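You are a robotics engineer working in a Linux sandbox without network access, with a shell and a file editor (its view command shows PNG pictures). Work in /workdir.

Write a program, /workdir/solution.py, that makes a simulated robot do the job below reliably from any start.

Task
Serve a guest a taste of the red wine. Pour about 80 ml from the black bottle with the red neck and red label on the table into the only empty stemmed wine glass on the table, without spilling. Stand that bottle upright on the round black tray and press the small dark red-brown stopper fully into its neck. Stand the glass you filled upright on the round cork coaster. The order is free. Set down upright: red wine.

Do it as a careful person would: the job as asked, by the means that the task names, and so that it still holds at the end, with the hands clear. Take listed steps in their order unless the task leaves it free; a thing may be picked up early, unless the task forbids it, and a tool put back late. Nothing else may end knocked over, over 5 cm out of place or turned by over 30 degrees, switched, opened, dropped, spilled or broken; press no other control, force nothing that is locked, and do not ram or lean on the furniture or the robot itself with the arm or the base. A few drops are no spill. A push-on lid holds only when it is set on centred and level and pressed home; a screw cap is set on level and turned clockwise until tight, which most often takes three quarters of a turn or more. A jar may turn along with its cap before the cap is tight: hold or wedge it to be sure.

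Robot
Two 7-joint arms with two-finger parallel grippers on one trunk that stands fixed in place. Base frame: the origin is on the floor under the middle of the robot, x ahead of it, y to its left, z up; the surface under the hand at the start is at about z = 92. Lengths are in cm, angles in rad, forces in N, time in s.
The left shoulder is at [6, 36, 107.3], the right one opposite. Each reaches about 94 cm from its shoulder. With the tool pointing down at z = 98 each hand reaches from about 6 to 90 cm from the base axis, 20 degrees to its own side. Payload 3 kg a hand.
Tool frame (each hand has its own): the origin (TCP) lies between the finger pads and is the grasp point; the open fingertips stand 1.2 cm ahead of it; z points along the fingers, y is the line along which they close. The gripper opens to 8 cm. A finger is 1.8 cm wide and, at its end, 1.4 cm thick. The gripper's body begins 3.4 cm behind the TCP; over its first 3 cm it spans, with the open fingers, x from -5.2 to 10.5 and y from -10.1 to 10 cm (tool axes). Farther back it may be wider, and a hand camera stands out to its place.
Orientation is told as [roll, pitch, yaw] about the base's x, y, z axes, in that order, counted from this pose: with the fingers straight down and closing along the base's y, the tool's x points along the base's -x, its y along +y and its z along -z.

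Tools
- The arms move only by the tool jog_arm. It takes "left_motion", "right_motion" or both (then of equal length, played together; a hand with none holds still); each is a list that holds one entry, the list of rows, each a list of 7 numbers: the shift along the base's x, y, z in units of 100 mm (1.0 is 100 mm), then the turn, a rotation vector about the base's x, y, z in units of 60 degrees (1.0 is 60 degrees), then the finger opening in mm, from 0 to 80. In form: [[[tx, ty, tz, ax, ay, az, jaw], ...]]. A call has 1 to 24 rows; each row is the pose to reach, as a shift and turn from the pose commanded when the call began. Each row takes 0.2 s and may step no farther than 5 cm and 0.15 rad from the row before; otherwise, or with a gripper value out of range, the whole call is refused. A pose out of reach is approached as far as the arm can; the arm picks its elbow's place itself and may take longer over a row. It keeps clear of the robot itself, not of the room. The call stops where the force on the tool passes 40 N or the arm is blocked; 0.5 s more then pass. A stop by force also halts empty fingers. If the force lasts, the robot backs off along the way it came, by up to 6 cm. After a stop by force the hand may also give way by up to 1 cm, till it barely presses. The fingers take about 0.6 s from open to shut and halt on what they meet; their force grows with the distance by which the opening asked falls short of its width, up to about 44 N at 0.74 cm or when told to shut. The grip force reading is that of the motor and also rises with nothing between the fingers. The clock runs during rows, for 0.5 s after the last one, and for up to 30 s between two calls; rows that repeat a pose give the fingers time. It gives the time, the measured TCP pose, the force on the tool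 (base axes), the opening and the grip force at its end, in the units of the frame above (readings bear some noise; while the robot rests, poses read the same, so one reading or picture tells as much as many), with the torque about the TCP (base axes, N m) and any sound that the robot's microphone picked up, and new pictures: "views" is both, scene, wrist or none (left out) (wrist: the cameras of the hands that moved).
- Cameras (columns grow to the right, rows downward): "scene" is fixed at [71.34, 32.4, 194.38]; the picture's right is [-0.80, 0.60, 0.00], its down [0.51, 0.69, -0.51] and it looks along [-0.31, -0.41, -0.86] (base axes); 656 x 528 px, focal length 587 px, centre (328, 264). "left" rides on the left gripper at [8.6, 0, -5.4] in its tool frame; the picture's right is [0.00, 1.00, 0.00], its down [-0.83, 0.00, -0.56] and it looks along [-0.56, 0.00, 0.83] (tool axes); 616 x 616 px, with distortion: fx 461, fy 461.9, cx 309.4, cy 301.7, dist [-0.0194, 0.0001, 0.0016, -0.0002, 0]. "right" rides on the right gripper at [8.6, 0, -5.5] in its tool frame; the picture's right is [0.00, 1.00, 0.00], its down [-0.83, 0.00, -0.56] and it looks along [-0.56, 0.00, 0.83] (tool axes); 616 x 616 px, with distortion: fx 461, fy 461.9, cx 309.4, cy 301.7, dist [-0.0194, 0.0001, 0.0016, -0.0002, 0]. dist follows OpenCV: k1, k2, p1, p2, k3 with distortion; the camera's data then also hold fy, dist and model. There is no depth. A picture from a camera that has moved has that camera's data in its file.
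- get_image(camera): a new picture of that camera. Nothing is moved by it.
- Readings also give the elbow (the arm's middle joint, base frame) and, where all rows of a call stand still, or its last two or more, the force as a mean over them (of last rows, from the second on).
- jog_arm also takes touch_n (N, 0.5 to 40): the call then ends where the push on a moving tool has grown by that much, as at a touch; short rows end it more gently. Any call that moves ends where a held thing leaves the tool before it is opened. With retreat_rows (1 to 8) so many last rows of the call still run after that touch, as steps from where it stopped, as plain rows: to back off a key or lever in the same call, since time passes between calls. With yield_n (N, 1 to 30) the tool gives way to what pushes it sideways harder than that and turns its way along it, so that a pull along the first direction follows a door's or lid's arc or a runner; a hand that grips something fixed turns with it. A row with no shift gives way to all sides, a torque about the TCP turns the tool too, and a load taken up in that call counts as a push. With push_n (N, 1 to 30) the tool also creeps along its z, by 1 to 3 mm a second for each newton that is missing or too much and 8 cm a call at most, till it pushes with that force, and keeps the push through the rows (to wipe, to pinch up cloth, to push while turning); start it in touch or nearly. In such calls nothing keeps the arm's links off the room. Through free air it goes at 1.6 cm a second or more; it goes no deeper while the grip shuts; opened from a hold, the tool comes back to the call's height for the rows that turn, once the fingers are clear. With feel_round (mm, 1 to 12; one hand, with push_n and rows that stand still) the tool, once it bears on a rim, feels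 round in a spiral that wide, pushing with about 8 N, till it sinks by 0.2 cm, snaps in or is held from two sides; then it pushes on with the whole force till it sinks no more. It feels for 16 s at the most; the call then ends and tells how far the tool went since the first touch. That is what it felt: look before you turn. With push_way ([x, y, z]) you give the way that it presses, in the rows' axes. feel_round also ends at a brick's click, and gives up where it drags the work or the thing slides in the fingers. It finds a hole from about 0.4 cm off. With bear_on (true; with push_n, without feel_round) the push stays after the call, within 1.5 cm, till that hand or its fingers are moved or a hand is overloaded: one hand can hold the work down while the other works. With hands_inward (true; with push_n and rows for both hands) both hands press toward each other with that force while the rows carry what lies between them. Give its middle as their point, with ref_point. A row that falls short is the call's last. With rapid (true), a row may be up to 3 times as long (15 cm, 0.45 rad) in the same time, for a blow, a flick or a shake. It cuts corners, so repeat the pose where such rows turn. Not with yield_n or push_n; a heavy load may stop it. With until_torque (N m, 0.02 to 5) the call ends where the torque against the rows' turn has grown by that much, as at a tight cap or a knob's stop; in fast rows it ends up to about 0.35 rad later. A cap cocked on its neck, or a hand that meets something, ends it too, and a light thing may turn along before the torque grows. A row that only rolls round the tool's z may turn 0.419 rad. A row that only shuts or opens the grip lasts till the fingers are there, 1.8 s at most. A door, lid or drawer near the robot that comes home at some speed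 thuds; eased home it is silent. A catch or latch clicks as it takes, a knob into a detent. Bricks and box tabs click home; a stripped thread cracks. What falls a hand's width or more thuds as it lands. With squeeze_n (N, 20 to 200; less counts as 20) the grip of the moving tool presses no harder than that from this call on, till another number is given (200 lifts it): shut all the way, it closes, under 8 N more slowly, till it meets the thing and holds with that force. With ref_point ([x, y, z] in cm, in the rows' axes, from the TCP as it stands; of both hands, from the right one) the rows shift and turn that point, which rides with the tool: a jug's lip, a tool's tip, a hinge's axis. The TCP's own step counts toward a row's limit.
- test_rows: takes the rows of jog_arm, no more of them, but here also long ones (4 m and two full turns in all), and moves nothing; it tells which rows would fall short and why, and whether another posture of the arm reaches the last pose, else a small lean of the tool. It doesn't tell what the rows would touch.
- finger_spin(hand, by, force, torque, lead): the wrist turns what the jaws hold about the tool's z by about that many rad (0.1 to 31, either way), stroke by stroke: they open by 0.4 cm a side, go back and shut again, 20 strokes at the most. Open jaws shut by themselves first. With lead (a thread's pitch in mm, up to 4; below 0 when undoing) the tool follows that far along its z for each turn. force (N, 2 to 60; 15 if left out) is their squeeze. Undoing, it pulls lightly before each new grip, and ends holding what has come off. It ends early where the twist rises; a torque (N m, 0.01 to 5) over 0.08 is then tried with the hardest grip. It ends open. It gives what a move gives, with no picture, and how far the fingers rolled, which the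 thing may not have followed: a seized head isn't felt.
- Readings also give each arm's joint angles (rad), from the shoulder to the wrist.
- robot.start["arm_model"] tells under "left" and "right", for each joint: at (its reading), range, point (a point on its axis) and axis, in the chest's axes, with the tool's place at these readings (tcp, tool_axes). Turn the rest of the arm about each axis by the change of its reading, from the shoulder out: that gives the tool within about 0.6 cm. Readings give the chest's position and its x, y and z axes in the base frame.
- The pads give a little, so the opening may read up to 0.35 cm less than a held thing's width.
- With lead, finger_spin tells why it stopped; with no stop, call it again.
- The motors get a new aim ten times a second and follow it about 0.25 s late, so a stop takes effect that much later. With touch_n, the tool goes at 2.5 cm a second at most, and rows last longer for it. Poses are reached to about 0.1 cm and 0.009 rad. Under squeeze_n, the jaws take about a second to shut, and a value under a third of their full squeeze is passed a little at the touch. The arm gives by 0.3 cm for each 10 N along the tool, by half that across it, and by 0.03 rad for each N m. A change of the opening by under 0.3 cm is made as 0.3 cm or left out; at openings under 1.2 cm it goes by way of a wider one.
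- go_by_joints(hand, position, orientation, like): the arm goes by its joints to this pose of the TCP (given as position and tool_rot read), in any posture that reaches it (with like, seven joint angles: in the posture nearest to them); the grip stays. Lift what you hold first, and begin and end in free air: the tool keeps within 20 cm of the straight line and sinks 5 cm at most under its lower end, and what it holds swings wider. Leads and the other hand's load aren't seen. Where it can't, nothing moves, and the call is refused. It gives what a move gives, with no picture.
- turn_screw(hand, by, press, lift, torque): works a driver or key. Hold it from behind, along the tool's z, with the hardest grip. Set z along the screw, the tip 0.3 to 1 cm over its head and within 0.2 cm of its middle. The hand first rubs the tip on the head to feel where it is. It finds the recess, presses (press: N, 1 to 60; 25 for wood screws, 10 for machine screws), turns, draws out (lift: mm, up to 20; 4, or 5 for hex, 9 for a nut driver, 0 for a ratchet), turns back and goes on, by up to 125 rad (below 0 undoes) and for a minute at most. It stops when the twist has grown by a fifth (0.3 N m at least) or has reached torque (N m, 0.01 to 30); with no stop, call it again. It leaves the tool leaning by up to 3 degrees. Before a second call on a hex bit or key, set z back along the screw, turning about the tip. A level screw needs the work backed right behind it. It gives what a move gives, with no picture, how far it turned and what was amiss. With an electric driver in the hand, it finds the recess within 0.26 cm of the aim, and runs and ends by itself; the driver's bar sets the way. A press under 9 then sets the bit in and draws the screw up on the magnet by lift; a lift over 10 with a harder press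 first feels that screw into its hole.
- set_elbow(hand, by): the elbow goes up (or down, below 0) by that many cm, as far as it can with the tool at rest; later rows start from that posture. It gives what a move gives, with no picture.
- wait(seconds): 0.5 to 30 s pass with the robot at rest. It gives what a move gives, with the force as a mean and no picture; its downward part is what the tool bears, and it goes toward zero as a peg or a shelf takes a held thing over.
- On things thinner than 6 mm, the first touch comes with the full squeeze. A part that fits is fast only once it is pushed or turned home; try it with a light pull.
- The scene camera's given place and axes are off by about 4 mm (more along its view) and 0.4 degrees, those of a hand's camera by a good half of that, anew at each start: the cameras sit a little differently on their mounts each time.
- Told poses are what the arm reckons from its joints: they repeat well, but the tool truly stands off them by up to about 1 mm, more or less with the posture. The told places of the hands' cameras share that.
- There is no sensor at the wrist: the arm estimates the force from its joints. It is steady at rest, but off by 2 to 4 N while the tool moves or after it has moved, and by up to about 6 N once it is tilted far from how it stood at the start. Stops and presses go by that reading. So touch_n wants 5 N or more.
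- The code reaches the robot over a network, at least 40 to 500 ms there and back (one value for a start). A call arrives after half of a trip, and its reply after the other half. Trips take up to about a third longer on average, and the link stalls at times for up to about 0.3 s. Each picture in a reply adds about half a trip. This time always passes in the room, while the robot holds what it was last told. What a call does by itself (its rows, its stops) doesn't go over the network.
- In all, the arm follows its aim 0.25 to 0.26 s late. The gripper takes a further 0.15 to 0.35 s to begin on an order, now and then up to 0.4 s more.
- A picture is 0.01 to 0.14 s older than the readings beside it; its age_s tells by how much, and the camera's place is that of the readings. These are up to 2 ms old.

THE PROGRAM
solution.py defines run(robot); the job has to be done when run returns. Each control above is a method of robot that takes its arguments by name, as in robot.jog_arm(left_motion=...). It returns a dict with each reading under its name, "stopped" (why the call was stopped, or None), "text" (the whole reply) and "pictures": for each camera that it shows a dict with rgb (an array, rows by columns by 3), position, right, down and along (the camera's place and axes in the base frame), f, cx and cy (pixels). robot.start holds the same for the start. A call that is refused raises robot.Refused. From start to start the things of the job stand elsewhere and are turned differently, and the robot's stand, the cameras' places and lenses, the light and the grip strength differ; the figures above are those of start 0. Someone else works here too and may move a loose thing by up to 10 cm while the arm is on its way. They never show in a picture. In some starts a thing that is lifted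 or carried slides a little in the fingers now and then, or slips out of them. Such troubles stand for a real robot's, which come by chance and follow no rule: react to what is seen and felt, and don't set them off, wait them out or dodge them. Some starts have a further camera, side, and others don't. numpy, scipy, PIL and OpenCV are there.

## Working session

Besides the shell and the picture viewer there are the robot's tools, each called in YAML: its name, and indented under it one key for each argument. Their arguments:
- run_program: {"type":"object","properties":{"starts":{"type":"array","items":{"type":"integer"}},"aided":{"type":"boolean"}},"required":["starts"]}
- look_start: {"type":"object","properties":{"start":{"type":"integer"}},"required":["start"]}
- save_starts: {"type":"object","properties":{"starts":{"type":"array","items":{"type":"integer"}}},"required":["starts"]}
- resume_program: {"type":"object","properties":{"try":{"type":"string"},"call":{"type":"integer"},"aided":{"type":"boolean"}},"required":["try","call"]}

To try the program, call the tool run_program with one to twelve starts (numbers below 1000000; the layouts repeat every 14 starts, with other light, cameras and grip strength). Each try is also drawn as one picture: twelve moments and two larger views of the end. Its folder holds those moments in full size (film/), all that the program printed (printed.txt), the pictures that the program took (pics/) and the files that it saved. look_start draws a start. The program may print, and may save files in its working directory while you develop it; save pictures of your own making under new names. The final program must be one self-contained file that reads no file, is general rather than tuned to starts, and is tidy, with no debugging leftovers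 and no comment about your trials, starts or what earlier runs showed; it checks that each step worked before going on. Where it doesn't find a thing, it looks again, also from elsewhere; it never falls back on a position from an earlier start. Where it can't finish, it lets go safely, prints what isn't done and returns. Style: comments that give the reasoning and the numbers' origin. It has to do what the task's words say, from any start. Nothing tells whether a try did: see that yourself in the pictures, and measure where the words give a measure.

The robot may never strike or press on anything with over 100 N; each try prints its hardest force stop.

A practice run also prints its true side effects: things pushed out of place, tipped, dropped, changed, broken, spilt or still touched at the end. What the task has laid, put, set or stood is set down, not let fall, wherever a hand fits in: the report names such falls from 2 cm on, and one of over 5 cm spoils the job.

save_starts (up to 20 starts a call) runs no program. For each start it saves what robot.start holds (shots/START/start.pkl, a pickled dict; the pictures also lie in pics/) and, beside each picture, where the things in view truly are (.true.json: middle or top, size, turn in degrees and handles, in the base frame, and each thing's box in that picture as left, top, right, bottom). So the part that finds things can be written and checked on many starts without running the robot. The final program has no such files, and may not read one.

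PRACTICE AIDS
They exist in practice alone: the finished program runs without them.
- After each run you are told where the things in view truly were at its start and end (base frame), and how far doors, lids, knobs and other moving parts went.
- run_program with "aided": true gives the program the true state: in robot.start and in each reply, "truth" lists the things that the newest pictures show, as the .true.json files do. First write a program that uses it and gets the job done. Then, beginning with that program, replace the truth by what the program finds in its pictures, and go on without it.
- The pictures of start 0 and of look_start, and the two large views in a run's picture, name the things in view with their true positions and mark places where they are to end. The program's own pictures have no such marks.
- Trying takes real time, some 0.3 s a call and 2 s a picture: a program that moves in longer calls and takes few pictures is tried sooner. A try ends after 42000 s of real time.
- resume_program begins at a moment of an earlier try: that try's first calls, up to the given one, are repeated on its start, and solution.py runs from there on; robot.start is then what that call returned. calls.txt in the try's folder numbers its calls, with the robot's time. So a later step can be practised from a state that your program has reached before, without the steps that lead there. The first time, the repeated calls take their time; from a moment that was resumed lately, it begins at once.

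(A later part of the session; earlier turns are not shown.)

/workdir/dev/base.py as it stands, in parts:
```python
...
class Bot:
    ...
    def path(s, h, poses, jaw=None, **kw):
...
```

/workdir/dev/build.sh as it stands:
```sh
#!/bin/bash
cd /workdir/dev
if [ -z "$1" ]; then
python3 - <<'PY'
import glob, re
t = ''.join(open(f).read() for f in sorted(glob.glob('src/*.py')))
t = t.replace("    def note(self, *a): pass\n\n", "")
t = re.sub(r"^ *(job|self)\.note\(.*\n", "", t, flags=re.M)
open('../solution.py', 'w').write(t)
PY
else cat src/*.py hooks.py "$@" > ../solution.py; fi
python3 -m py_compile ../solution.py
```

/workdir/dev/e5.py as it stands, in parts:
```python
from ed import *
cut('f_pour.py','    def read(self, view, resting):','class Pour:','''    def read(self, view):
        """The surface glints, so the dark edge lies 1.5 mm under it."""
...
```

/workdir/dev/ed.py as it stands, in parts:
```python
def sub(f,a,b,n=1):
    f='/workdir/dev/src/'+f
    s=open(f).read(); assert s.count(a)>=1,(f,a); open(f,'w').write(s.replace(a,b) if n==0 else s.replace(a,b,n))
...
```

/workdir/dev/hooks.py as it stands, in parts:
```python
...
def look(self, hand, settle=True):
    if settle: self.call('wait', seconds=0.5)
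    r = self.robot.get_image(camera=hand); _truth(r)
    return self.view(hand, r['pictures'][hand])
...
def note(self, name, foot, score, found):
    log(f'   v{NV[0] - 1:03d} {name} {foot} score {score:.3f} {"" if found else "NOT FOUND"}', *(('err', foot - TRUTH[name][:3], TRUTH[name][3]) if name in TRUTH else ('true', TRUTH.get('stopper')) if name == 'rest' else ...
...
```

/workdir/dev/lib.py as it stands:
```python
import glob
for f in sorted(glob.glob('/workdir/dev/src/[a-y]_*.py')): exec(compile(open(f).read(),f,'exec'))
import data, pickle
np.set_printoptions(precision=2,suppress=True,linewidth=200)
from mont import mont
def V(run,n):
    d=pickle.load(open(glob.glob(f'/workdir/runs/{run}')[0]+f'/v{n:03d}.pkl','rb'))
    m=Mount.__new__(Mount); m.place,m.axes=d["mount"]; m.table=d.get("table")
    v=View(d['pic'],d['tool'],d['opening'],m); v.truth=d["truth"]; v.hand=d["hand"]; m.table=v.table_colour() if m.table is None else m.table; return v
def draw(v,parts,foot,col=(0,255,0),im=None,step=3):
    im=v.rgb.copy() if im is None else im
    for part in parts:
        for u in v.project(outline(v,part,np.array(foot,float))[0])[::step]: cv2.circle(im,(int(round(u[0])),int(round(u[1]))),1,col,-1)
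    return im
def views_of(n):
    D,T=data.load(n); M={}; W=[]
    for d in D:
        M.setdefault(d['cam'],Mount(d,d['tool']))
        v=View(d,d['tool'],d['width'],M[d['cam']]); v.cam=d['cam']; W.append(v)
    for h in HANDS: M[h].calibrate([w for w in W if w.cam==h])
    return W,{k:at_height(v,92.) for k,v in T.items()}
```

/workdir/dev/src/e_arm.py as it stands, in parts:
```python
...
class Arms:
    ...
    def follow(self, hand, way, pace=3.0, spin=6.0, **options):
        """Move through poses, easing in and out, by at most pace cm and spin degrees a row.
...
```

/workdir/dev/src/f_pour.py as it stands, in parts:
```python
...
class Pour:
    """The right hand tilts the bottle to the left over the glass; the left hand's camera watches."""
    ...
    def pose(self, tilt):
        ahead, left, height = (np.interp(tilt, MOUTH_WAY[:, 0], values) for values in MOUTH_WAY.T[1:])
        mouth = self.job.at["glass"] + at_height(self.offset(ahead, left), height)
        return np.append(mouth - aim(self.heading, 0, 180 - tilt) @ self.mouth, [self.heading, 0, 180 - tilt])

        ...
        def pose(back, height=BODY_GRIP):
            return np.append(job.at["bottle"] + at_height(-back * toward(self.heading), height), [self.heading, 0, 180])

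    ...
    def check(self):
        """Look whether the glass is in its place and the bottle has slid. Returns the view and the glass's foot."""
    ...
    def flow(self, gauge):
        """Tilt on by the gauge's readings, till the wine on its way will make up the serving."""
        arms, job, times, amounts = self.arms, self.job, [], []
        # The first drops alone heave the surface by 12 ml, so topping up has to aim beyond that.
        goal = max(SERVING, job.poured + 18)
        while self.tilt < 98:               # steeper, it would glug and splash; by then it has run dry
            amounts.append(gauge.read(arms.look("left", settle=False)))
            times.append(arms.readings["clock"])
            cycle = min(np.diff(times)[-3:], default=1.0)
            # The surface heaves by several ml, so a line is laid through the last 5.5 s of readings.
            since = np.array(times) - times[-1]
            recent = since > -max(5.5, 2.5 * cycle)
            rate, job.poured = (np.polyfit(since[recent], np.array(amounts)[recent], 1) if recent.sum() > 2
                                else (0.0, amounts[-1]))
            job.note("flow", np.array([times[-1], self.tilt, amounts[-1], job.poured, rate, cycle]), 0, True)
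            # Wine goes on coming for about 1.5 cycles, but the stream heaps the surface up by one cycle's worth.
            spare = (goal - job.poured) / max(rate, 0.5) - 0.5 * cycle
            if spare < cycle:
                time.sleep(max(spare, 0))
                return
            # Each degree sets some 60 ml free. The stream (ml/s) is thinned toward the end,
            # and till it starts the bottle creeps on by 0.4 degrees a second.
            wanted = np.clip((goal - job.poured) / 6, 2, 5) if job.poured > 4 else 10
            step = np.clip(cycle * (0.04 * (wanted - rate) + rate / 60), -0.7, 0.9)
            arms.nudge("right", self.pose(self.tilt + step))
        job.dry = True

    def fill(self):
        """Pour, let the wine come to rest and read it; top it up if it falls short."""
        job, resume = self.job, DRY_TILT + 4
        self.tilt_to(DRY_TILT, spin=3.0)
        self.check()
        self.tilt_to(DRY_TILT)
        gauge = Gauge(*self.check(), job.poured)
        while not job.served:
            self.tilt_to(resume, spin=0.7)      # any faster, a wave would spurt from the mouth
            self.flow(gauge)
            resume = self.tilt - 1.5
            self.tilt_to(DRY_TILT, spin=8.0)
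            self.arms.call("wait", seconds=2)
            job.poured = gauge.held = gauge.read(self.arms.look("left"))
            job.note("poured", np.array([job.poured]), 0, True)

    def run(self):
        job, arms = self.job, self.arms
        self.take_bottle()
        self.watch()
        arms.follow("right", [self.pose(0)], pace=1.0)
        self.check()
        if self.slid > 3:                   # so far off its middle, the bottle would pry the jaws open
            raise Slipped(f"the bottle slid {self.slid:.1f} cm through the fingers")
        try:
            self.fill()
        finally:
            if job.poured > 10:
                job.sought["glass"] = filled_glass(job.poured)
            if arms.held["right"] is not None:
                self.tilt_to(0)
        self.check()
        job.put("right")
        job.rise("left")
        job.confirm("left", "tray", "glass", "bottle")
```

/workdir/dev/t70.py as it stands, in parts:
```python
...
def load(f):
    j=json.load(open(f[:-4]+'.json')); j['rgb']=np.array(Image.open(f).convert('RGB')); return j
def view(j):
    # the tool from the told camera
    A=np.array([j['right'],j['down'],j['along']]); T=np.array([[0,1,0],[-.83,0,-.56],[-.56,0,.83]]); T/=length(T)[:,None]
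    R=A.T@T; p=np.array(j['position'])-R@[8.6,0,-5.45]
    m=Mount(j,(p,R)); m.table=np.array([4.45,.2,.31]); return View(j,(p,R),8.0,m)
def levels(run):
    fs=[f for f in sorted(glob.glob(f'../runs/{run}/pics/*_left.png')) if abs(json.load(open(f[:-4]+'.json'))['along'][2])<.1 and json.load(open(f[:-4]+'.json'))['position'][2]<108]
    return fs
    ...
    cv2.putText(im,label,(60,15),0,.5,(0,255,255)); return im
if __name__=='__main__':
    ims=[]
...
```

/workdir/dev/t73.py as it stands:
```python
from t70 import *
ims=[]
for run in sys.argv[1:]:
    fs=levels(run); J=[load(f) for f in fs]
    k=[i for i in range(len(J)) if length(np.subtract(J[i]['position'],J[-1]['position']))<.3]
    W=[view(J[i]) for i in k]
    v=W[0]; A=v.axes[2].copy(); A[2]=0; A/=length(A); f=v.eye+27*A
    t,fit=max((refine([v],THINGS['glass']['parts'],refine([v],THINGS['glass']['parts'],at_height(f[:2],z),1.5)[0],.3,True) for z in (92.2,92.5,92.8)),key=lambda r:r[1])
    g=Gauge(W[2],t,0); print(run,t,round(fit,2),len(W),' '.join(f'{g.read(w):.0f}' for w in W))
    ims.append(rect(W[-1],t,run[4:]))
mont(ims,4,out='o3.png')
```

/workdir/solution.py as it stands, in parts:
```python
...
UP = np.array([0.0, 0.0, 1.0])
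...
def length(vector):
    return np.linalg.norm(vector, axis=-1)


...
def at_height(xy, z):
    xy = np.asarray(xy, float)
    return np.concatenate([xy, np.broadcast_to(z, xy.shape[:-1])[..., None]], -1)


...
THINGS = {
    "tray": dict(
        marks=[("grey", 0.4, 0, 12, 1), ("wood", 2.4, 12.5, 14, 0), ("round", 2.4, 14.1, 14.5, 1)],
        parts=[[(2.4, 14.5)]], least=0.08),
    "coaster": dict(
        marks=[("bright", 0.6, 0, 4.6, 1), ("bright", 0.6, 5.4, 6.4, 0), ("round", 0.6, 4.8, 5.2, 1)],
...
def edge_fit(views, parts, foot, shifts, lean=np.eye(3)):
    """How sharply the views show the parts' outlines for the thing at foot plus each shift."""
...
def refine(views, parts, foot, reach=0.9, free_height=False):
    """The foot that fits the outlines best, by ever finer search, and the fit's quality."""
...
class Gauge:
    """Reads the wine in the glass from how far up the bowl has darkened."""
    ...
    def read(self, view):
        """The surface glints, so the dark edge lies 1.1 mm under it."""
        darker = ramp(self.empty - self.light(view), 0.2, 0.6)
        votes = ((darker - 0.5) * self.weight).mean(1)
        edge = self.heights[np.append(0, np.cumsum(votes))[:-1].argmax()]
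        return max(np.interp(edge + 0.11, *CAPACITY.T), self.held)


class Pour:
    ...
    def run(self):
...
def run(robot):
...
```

View /workdir/dev/o3.png

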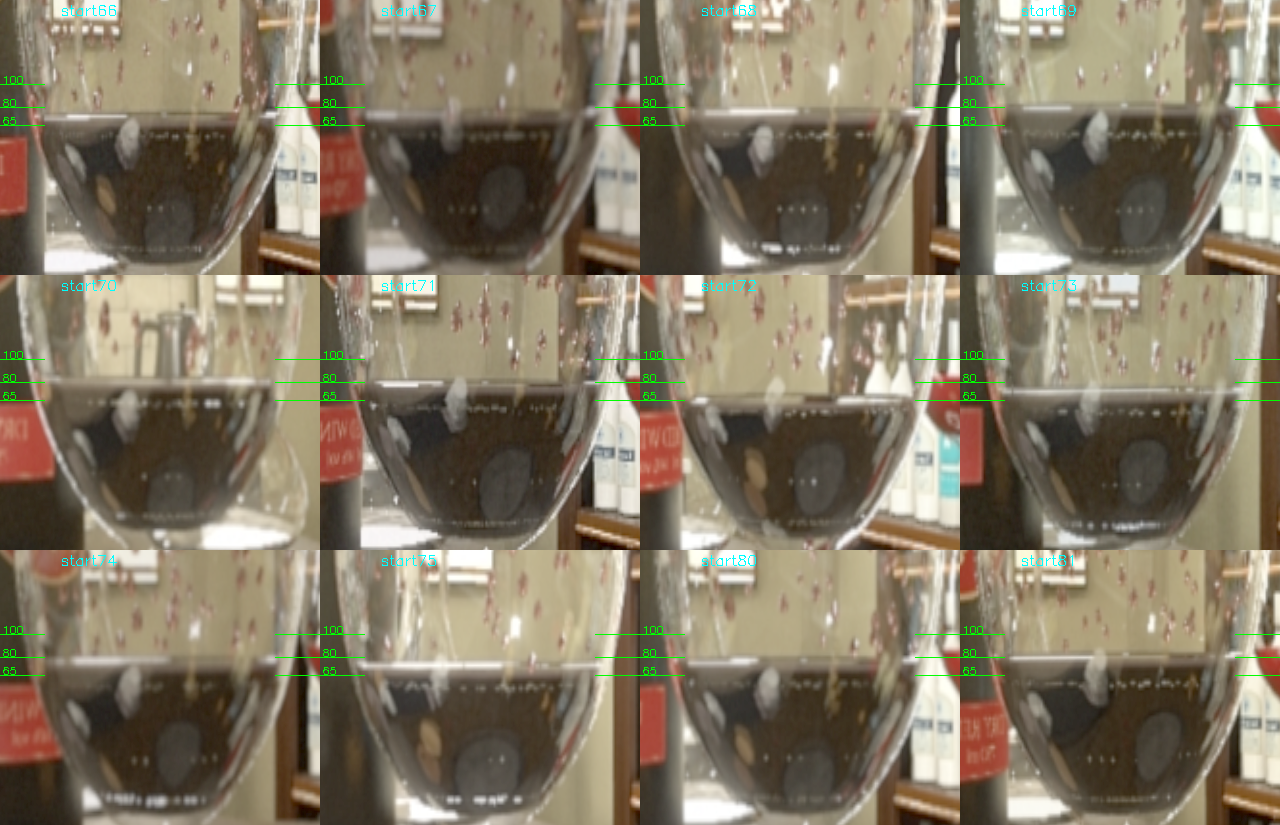

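View /workdir/dev/o1.png

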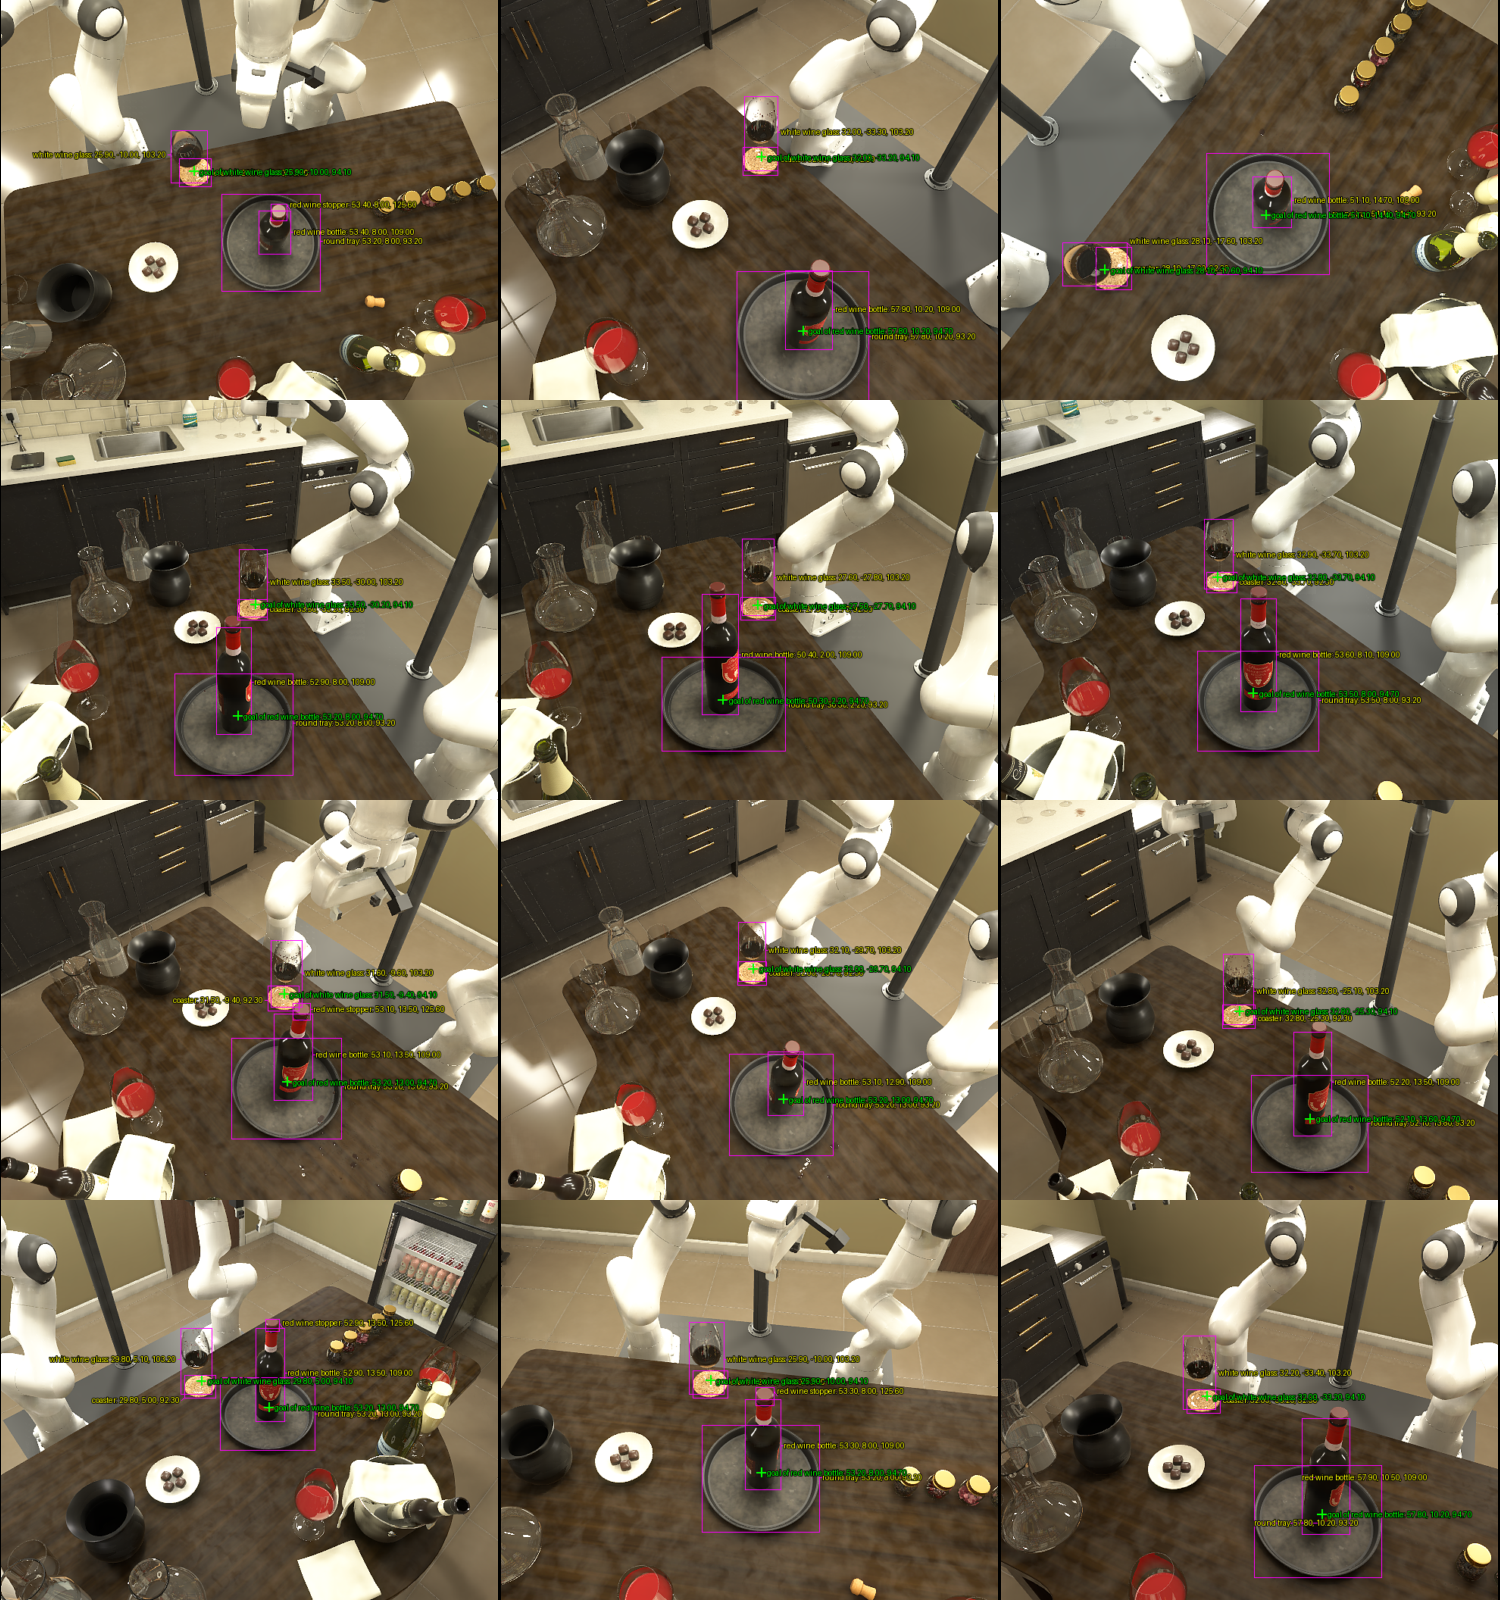

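View /workdir/dev/o2.png

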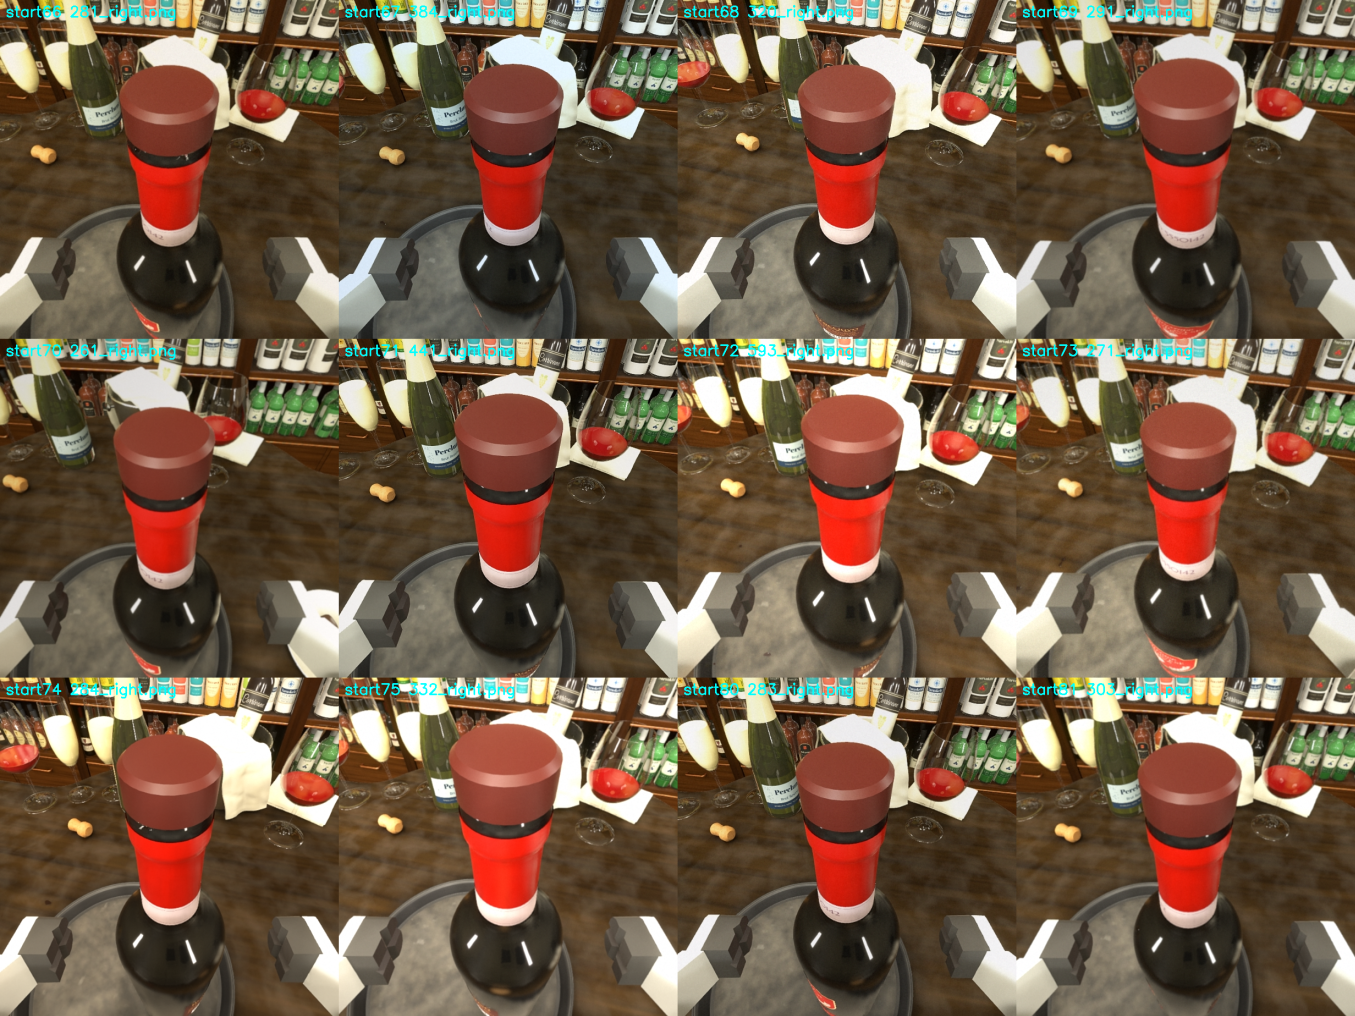

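```bash
cd /workdir/dev; cp ../solution.py solution_031.py; cp -r src src_031; cat > t74.py <<'E'
from t70 import *
from multiprocessing import Pool
import time
def series(run):
    fs=levels(run); J=[load(f) for f in fs]
    k=[i for i in range(len(J)) if length(np.subtract(J[i]['position'],J[-1]['position']))<.3]
    return [view(J[i]) for i in k]
RIMP,BOWL,FOOT=THINGS['glass']['parts']
def dense(v,parts,c,span=(1.2,.4,.6)):
    A=v.axes[2].copy(); A[2]=0; A/=length(A); B=np.cross(UP,A); c=c.copy()
    for sp,st in ((span,(.2,.05,.05)),((.2,.06,.06),(.05,.015,.015))):
        g=np.stack(np.meshgrid(*[np.arange(-a,a+1e-6,b) for a,b in zip(sp,st)]),-1).reshape(-1,3)@np.array([A,B,UP])
        f=edge_fit([v],parts,c,g); c=c+g[f.argmax()]
    return c,f.max()
def one(run):
    W=series(run); v=W[0]; A=v.axes[2].copy(); A[2]=0; A/=length(A); f=v.eye+27*A
    c=max((refine([v],THINGS['glass']['parts'],at_height(f[:2],z),1.5) for z in (92.2,92.5,92.8)),key=lambda r:r[1])[0]; c[2]=92.45
    out=run[4:]+' '+open(f'../runs/{run}/printed.txt').read().split()[-2]
    for name,parts in (('all',[RIMP,BOWL,FOOT]),('bowl',[BOWL]),('rim+foot',[RIMP,FOOT])):
        out+=f' | {name}'
        for w in (W[0],W[2],W[-1]):
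            t,fit=dense(w,parts,c); out+=f' {Gauge(W[2],t,0).read(W[-2]):3.0f}({(t-v.eye)@A:.1f},{t[2]-92:.2f})'
    return out
if __name__=='__main__':
    with Pool(2) as p:
        for r in p.imap(one,sorted(os.path.basename(d) for d in glob.glob('../runs/03[01]_*'))): print(r,flush=True)
E
timeout 570 python3 t74.py
```

```text
start54 78 | all  76(26.6,0.44)  76(26.6,0.44)  76(26.6,0.44) | bowl  80(26.4,0.37)  71(27.0,0.55)  80(26.4,0.37) | rim+foot  76(26.6,0.44)  76(26.6,0.44)  76(26.6,0.44)
start55 85 | all  81(26.5,0.69)  81(26.5,0.69)  80(26.5,0.70) | bowl  76(26.8,0.78)  74(27.0,0.84)  81(27.0,0.65) | rim+foot  80(26.5,0.70)  80(26.5,0.70)  81(26.5,0.69)
start56 80 | all  78(26.5,0.35)  80(26.4,0.32)  80(26.4,0.34) | bowl  80(26.4,0.32)  80(26.4,0.32)  78(26.4,0.35) | rim+foot  76(26.6,0.40)  76(26.6,0.40)  80(26.5,0.34)
start57 76 | all  74(26.8,0.47)  76(26.8,0.47)  76(26.8,0.47) | bowl  74(27.2,0.47)  71(27.4,0.55)  67(27.5,0.62) | rim+foot  74(26.8,0.47)  76(26.8,0.47)  76(26.8,0.47)
start58 78 | all  78(26.9,0.44)  78(26.9,0.44)  76(26.9,0.45) | bowl  78(26.9,0.44)  69(27.4,0.60)  74(27.0,0.48) | rim+foot  78(26.9,0.44)  78(26.9,0.44)  76(26.8,0.45)
start59 76 | all  78(26.4,0.59)  76(26.5,0.60)  76(26.5,0.60) | bowl  74(26.9,0.63)  71(27.0,0.70)  74(26.6,0.64) | rim+foot  78(26.5,0.59)  76(26.5,0.60)  78(26.5,0.59)
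start60 76 | all  76(26.5,0.56)  76(26.5,0.56)  76(26.5,0.56) | bowl  76(26.4,0.55)  74(26.7,0.60)  74(26.3,0.59) | rim+foot  76(26.5,0.56)  76(26.6,0.56)  76(26.5,0.56)
start61 76 | all  76(26.7,0.69)  76(26.7,0.69)  76(26.7,0.69) | bowl  80(26.5,0.62)  80(26.5,0.62)  76(26.4,0.69) | rim+foot  90(26.5,0.38)  76(26.7,0.69)  90(26.5,0.39)
start62 80 | all  81(26.6,0.63)  81(26.6,0.60)  81(26.6,0.60) | bowl  78(26.9,0.70)  80(26.7,0.65)  81(26.6,0.62) | rim+foot  81(26.6,0.62)  81(26.6,0.60)  81(26.6,0.60)
start63 74 | all  80(26.6,0.55)  74(26.4,0.65)  80(26.6,0.52) | bowl  81(26.4,0.50)  81(27.0,0.48)  78(26.3,0.58) | rim+foot  80(26.6,0.55) 106(27.5,-0.10) 106(27.5,-0.08)
start64 83 | all  81(26.4,0.47)  83(26.4,0.44)  65(25.7,0.85) | bowl  61(27.5,0.92)  60(27.1,0.97)  71(26.8,0.72) | rim+foot  78(26.4,0.53)  85(26.2,0.42)  83(26.3,0.45)
start65 94 | all  92(26.9,0.52)  92(26.9,0.52)  94(26.9,0.50) | bowl  94(26.9,0.50)  94(26.9,0.50)  90(27.0,0.56) | rim+foot  97(26.5,0.42)  97(26.5,0.40)  94(26.8,0.50)
start66 80 | all  73(26.4,0.56)  71(26.5,0.59)  73(26.4,0.57) | bowl  76(26.3,0.48)  71(26.7,0.60)  73(26.4,0.55) | rim+foot  73(26.5,0.57)  71(26.4,0.59)  80(26.0,0.42)
start67 74 | all  74(26.5,0.39)  74(26.5,0.39)  74(26.5,0.40) | bowl  74(27.2,0.38)  69(26.9,0.52)  74(27.1,0.38) | rim+foot  74(26.5,0.39)  74(26.5,0.39)  74(26.5,0.40)
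start68 78 | all  76(26.8,0.44)  76(26.8,0.44)  74(26.7,0.47) | bowl  80(26.6,0.37)  69(27.2,0.57)  78(26.5,0.39) | rim+foot  76(26.8,0.44)  76(26.8,0.44)  76(26.8,0.45)
start69 81 | all  83(26.6,0.80)  83(26.6,0.80)  83(26.6,0.80) | bowl  78(26.9,0.90)  76(27.0,0.94)  81(26.7,0.81) | rim+foot  83(26.6,0.80)  83(26.6,0.80)  83(26.6,0.80)
start70 83 | all  83(26.3,0.14)  81(26.3,0.19)  78(26.5,0.25) | bowl  80(26.5,0.23)  78(26.5,0.27)  80(26.5,0.23) | rim+foot  83(26.3,0.14)  81(26.3,0.20)  83(26.3,0.15)
start71 80 | all  81(26.6,0.70)  85(26.2,0.60)  80(26.6,0.72) | bowl  76(27.1,0.78)  78(26.6,0.76)  80(26.6,0.72) | rim+foot  81(26.6,0.70)  87(26.2,0.59)  87(26.2,0.59)
start72 74 | all  65(26.9,0.18)  65(26.9,0.19)  64(26.9,0.20) | bowl  65(26.9,0.20)  60(27.3,0.34)  62(27.0,0.27) | rim+foot  65(26.9,0.17)  74(26.4,0.02)  64(26.8,0.22)
start73 74 | all  74(26.6,0.67)  74(26.6,0.68)  74(26.6,0.67) | bowl  78(26.4,0.60)  78(26.4,0.59)  74(26.5,0.65) | rim+foot  73(26.6,0.69)  74(26.6,0.68)  73(26.6,0.69)
start74 81 | all  78(26.6,0.65)  83(26.3,0.55)  76(26.5,0.72) | bowl  74(27.0,0.70)  74(26.9,0.73)  76(26.5,0.68) | rim+foot  78(26.6,0.65)  85(26.2,0.52)  83(26.3,0.52)
start75 74 | all  73(26.6,0.48)  73(26.6,0.47)  73(26.6,0.50) | bowl  78(26.4,0.39)  78(26.4,0.39)  73(26.6,0.48) | rim+foot  73(26.6,0.48)  73(26.7,0.48)  73(26.6,0.50)
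start80 78 | all  78(26.6,0.44)  76(26.7,0.45)  76(26.7,0.45) | bowl  73(27.1,0.52)  71(27.0,0.55)  74(26.7,0.48) | rim+foot  78(26.7,0.44)  76(26.7,0.45)  83(26.3,0.30)
start81 81 | all  81(26.7,0.38)  81(26.7,0.38)  81(26.7,0.39) | bowl  83(26.5,0.31)  76(27.0,0.48)  80(26.7,0.40) | rim+foot  81(26.7,0.38)  81(26.7,0.38)  81(26.7,0.38)
```

```bash
cd /workdir/dev; python3 - <<'E'
from ed import *
sub('f_pour.py','''        # The first drops alone heave the surface by 12 ml, so topping up has to aim beyond that.
        goal = max(SERVING, job.poured + 18)
''','''        # In topping up, the first drops alone heave the surface by 12 ml, which mustn't be
        # taken for a stream; and the thin stream runs on by some 4 ml.
        heave, goal = (12, SERVING - 4) if gauge.held else (0, SERVING)
''')
sub('f_pour.py','''            amounts.append(gauge.read(arms.look("left", settle=False)))
''','''            amounts.append(max(gauge.read(arms.look("left", settle=False)) - heave, gauge.held))
''')
sub('f_pour.py','''    def fill(self):
        """Pour, let the wine come to rest and read it; top it up if it falls short."""''','''    def fill(self, foot):
        """Pour into the glass with that foot, let the wine come to rest and read it; top it up if it falls short."""''')
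sub('f_pour.py','''        gauge = Gauge(*self.check(), job.poured)
        while not job.served:
''','''        gauge = Gauge(self.check()[0], foot, job.poured)
        for _ in range(5):
''')
sub('f_pour.py','''            job.note("poured", np.array([job.poured]), 0, True)
''','''            job.note("poured", np.array([job.poured]), 0, True)
            if job.served:
                break
''')
sub('f_pour.py','''        arms.follow("right", [self.pose(0)], pace=1.0)
        self.check()
''','''        arms.follow("right", [self.pose(0)], pace=1.0)
        # Each mm of the glass's height counts 4 ml, so it is measured before the neck hides the rim.
        foot = self.check()[1]
''')
sub('f_pour.py','''            self.fill()
''','''            self.fill(foot)
''')
E
cat > z8.py <<'E'

_flow8 = Pour.flow
def _short8(self, gauge):
    global SERVING
    SERVING = 80.0 if gauge.held else (60.0, 70.0)[int(self.job.at["tray"][1]) % 2]
    try:
        _flow8(self, gauge)
    finally:
        SERVING = 80.0
Pour.flow = _short8
E
./build.sh z8.py; sed -n '/def flow/,$p' src/f_pour.py; awk 'length>120{print FILENAME": "FNR}' src/*.py; grep -n "Pour\|fill\|flow" hooks.py
```

```text
    def flow(self, gauge):
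        """Tilt on by the gauge's readings, till the wine on its way will make up the serving."""
        arms, job, times, amounts = self.arms, self.job, [], []
        # In topping up, the first drops alone heave the surface by 12 ml, which mustn't be
        # taken for a stream; and the thin stream runs on by some 4 ml.
        heave, goal = (12, SERVING - 4) if gauge.held else (0, SERVING)
        while self.tilt < 98:               # steeper, it would glug and splash; by then it has run dry
            amounts.append(max(gauge.read(arms.look("left", settle=False)) - heave, gauge.held))
            times.append(arms.readings["clock"])
            cycle = min(np.diff(times)[-3:], default=1.0)
            # The surface heaves by several ml, so a line is laid through the last 5.5 s of readings.
            since = np.array(times) - times[-1]
            recent = since > -max(5.5, 2.5 * cycle)
            rate, job.poured = (np.polyfit(since[recent], np.array(amounts)[recent], 1) if recent.sum() > 2
                                else (0.0, amounts[-1]))
            job.note("flow", np.array([times[-1], self.tilt, amounts[-1], job.poured, rate, cycle]), 0, True)
            # Wine goes on coming for about 1.5 cycles, but the stream heaps the surface up by one cycle's worth.
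            spare = (goal - job.poured) / max(rate, 0.5) - 0.5 * cycle
            if spare < cycle:
                time.sleep(max(spare, 0))
                return
            # Each degree sets some 60 ml free. The stream (ml/s) is thinned toward the end,
            # and till it starts the bottle creeps on by 0.4 degrees a second.
            wanted = np.clip((goal - job.poured) / 6, 2, 5) if job.poured > 4 else 10
            step = np.clip(cycle * (0.04 * (wanted - rate) + rate / 60), -0.7, 0.9)
            arms.nudge("right", self.pose(self.tilt + step))
        job.dry = True

    def fill(self, foot):
        """Pour into the glass with that foot, let the wine come to rest and read it; top it up if it falls short."""
        job, resume = self.job, DRY_TILT + 4
        self.tilt_to(DRY_TILT, spin=3.0)
        self.check()
        self.tilt_to(DRY_TILT)
        gauge = Gauge(self.check()[0], foot, job.poured)
        for _ in range(5):
            self.tilt_to(resume, spin=0.7)      # any faster, a wave would spurt from the mouth
            self.flow(gauge)
            resume = self.tilt - 1.5
            self.tilt_to(DRY_TILT, spin=8.0)
            self.arms.call("wait", seconds=2)
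            job.poured = gauge.held = gauge.read(self.arms.look("left"))
            job.note("poured", np.array([job.poured]), 0, True)
            if job.served:
                break

    def run(self):
        job, arms = self.job, self.arms
        self.take_bottle()
        self.watch()
        arms.follow("right", [self.pose(0)], pace=1.0)
        # Each mm of the glass's height counts 4 ml, so it is measured before the neck hides the rim.
        foot = self.check()[1]
        if self.slid > 3:                   # so far off its middle, the bottle would pry the jaws open
            raise Slipped(f"the bottle slid {self.slid:.1f} cm through the fingers")
        try:
            self.fill(foot)
        finally:
            if job.poured > 10:
                job.sought["glass"] = filled_glass(job.poured)
            if arms.held["right"] is not None:
                self.tilt_to(0)
        self.check()
        job.put("right")
        job.rise("left")
        job.confirm("left", "tray", "glass", "bottle")
```

run_program:
  starts: [64,65,67,70,72,73]

```text
start 64: the program ran to its end; ended at 673 s after 442 calls; force stops 0; side effects: none; picture: runs/032_start64/film.png
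truly, at the start (base frame, cm): red wine bottle middle [72.4, -19.7, 108.6], turned 147.0 degrees; white wine glass middle [74.0, 0.4, 102.6], turned -90.0 degrees; round tray middle [52.7, 1.9, 93.2], turned -177.0 degrees; coaster middle [26.9, -30.2, 92.3], turned 35.0 degrees; red wine stopper middle [32.0, 12.0, 93.7], turned -90.0 degrees
truly, at the end (base frame, cm): red wine bottle middle [52.9, 2.1, 109.0], turned 173.0 degrees; white wine glass middle [26.9, -30.3, 103.2], turned -74.0 degrees; round tray middle [52.7, 1.9, 93.2], turned -177.0 degrees; coaster middle [26.9, -30.2, 92.3], turned 35.0 degrees
Trouble: the stopper doesn't go into the neck.
Served 81 ml.

start 65: the program ran to its end; ended at 529 s after 265 calls; force stops 0; side effects: none; picture: runs/032_start65/film.png
truly, at the start (base frame, cm): red wine bottle middle [85.0, -11.7, 108.6], turned 113.0 degrees; white wine glass middle [77.7, 14.5, 102.6], turned -5.0 degrees; round tray middle [55.3, 20.0, 93.2], turned 94.0 degrees; coaster middle [30.2, 4.6, 92.3], turned -132.0 degrees; red wine stopper middle [32.0, 22.0, 93.7], turned -90.0 degrees
truly, at the end (base frame, cm): red wine bottle middle [55.1, 20.2, 109.0], turned 146.0 degrees; white wine glass middle [30.3, 4.4, 103.2], turned 21.0 degrees; round tray middle [55.3, 20.0, 93.2], turned 94.0 degrees; coaster middle [30.2, 4.6, 92.3], turned -132.0 degrees; red wine stopper middle [55.1, 20.2, 125.6], turned -68.0 degrees
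Trouble: the right hand lost its hold.
Served 85 ml.

start 67: the program ran to its end; ended at 424 s after 321 calls; force stops 0; side effects: none; picture: runs/032_start67/film.png
truly, at the start (base frame, cm): red wine bottle middle [74.7, -23.2, 108.6], turned 151.0 degrees; white wine glass middle [81.2, 1.8, 102.6], turned -96.0 degrees; round tray middle [57.8, 10.2, 93.2], turned -104.0 degrees; coaster middle [32.0, -33.2, 92.3], turned 31.0 degrees
truly, at the end (base frame, cm): red wine bottle middle [57.9, 10.2, 109.0], turned -177.0 degrees; white wine glass middle [32.0, -33.5, 103.2], turned -80.0 degrees; round tray middle [57.8, 10.2, 93.2], turned -104.0 degrees; coaster middle [32.0, -33.2, 92.3], turned 31.0 degrees
Served 76 ml.

start 70: the program ran to its end; ended at 469 s after 284 calls; force stops 0; side effects: none; picture: runs/032_start70/film.png
truly, at the start (base frame, cm): red wine bottle middle [71.6, -8.0, 108.6], turned -160.0 degrees; white wine glass middle [73.3, 3.6, 102.6], turned -91.0 degrees; round tray middle [50.3, 2.2, 93.2], turned -88.0 degrees; coaster middle [27.5, -27.7, 92.3], turned 16.0 degrees
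truly, at the end (base frame, cm): red wine bottle middle [50.2, 2.1, 109.0], turned -147.0 degrees; white wine glass middle [27.7, -27.9, 103.2], turned -121.0 degrees; round tray middle [50.3, 2.2, 93.2], turned -88.0 degrees; coaster middle [27.5, -27.7, 92.3], turned 16.0 degrees
Served 81 ml.

start 72: the program ran to its end; ended at 433 s after 326 calls; force stops 0; side effects: none; picture: runs/032_start72/film.png
truly, at the start (base frame, cm): red wine bottle middle [72.9, -25.3, 108.6], turned 119.0 degrees; white wine glass middle [75.1, 23.5, 102.6], turned -114.0 degrees; round tray middle [53.3, 13.0, 93.2], turned -90.0 degrees; coaster middle [31.5, -9.4, 92.3], turned 16.0 degrees
truly, at the end (base frame, cm): red wine bottle middle [53.2, 13.3, 109.0], turned 152.0 degrees; white wine glass middle [31.9, -9.5, 103.2], turned -117.0 degrees; round tray middle [53.2, 13.0, 93.2], turned -90.0 degrees; coaster middle [31.5, -9.4, 92.3], turned 16.0 degrees; red wine stopper middle [53.2, 13.3, 125.6], turned -82.0 degrees
Trouble: the left hand lost its hold.
Served 80 ml.

start 73: the program ran to its end; ended at 429 s after 297 calls; force stops 0; side effects: none; picture: runs/032_start73/film.png
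truly, at the start (base frame, cm): red wine bottle middle [79.3, -27.3, 108.6], turned 174.0 degrees; white wine glass middle [75.5, 8.1, 102.6], turned -151.0 degrees; round tray middle [53.2, 13.0, 93.2], turned -90.0 degrees; coaster middle [32.0, -29.7, 92.3], turned -23.0 degrees
truly, at the end (base frame, cm): red wine bottle middle [53.1, 12.6, 109.0], turned -118.0 degrees; white wine glass middle [32.2, -29.5, 103.2], turned -152.0 degrees; round tray middle [53.2, 13.0, 93.2], turned -90.0 degrees; coaster middle [32.0, -29.7, 92.3], turned -23.0 degrees
Served 76 ml.
```

```bash
cd /workdir/dev; for r in ../runs/032_*; do echo $r $(grep " poured " $r/log.txt | sed 's/.*poured \(\[[^]]*\]\).*/\1/') flows $(grep -c " flow " $r/log.txt); done; python3 t73.py $(cd ../runs; ls -d 032_*) | cut -c1-260; grep -n "plug\|pushed\|proud\|STEP\|TROUBLE\|heard" ../runs/032_start64/log.txt | cut -c1-200 | sed -n 1,90p
```

```text
../runs/032_start64 [58.11] [81.41] flows 38
../runs/032_start65 [45.33] [84.97] flows 20
../runs/032_start67 [59.53] [76.07] flows 54
../runs/032_start70 [59.53] [81.41] flows 38
../runs/032_start72 [52.43] [79.63] flows 49
../runs/032_start73 [55.27] [76.07] flows 40
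032_start64 [54.24  8.88 92.64] 0.36 44 0 0 0 0 0 0 0 0 0 0 0 0 0 0 0 0 4 15 29 30 35 41 44 58 62 67 67 64 62 62 62 69 71 71 74 74 76 78 78 80 90 94 85 85
032_start65 [55.44 27.17 92.49] 0.4 26 0 0 0 0 0 0 0 0 0 0 0 0 0 2 22 47 44 44 51 62 55 57 61 78 85 85
032_start67 [59.03 17.38 92.4 ] 0.37 60 0 0 0 0 0 0 0 0 0 0 0 0 0 0 0 0 0 0 3 12 19 22 40 44 37 40 42 47 55 51 48 54 55 54 55 57 60 58 60 67 67 69 69 74 61 71 73 71 71 73 71 73 74 78 80 80 85 87 76 76
032_start70 [51.36  9.9  92.27] 0.42 44 0 0 0 0 0 0 0 0 0 0 0 0 0 2 16 31 35 41 45 44 44 45 52 62 60 60 60 74 74 73 61 74 71 71 69 74 76 78 78 78 85 87 81 80
032_start72 [53.72 20.44 92.18] 0.41 55 0 0 0 0 0 0 0 0 0 0 0 0 0 0 0 0 0 0 0 8 14 16 26 33 37 51 54 51 58 58 58 51 65 60 61 67 67 62 62 71 73 73 74 73 73 76 76 78 80 81 83 85 87 80 78
032_start73 [53.25 20.62 92.68] 0.41 46 0 0 0 0 0 0 0 0 0 0 0 0 0 0 0 0 0 0 3 31 33 27 17 26 33 34 37 41 47 61 55 61 62 62 64 64 65 69 69 71 71 74 78 85 76 78
1:STEP survey 0.0 wall 03:21:57
13:STEP serve 19.4 wall 03:23:11
172:STEP stopper 255.1 wall 04:15:35
189:   v077 plug [-0.11  0.05 -2.8   0.05 -0.12] score 0.000 
197:   v078 pushed [20.    2.83  0.01] score 0.000 
200:   v079 plug [-0.09  0.02 -2.83 -0.06  0.03] score 0.000 
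206:   v080 pushed [20.    2.77  0.07] score 0.000 
209:   v081 plug [-0.12  0.05 -2.77  0.   -0.03] score 0.000 
219:   v082 pushed [20.    2.82  0.02] score 0.000 
222:   v083 plug [-0.08  0.04 -2.82 -0.03 -0.04] score 0.000 
228:   v084 pushed [20.    2.8   0.04] score 0.000 
231:   v085 plug [-0.09  0.05 -2.8  -0.01 -0.02] score 0.000 
241:   v086 pushed [20.    2.83  0.01] score 0.000 
244:   v087 plug [-0.07  0.04 -2.83  0.07 -0.02] score 0.000 
251:   v088 pushed [20.    2.82  0.02] score 0.000 
254:   v089 plug [-0.06  0.04 -2.82 -0.07  0.15] score 0.000 
262:   v090 pushed [20.    2.83  0.01] score 0.000 
265:   v091 plug [-0.09  0.04 -2.83  0.13 -0.19] score 0.000 
274:   v092 pushed [20.    2.82  0.02] score 0.000 
277:   v093 plug [-0.1   0.04 -2.82  0.06  0.16] score 0.000 
283:   v094 pushed [20.    2.83  0.01] score 0.000 
286:   v095 plug [-0.07  0.04 -2.83 -0.12 -0.13] score 0.000 
293:   v096 pushed [20.    2.82  0.02] score 0.000 
296:   v097 plug [-0.1   0.04 -2.82  0.13 -0.09] score 0.000 
302:   v098 pushed [20.    2.8   0.11] score 0.000 
305:   v099 plug [-0.11  0.06 -2.8  -0.06  0.08] score 0.000 
315:   v100 pushed [20.    2.8   0.04] score 0.000 
317:TROUBLE the stopper doesn't go into the neck
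318:STEP let_go 446.5 wall 04:24:46
327:STEP survey 467.5 wall 04:25:41
339:STEP stopper 485.4 wall 04:26:41
355:   v111 plug [-0.06  0.04 -2.8   0.13 -0.08] score 0.000 
365:   v112 pushed [20.    1.13  1.64] score 0.000 
366: 551.6 jog_ l [ 51.34  -3.96 126.71] q[0.6 0.3 0.1 1.1 0.1 1.9 0.5] F[ 2. -1. 30.] w3.16 {'push_n': 30}   [('heard', 'snap')]
369:   v113 pushed [30.    1.01  1.76] score 1.000 
375:   v113 proud [0.03] score 0.000 
379:STEP deliver 568.0 wall 04:30:22
```

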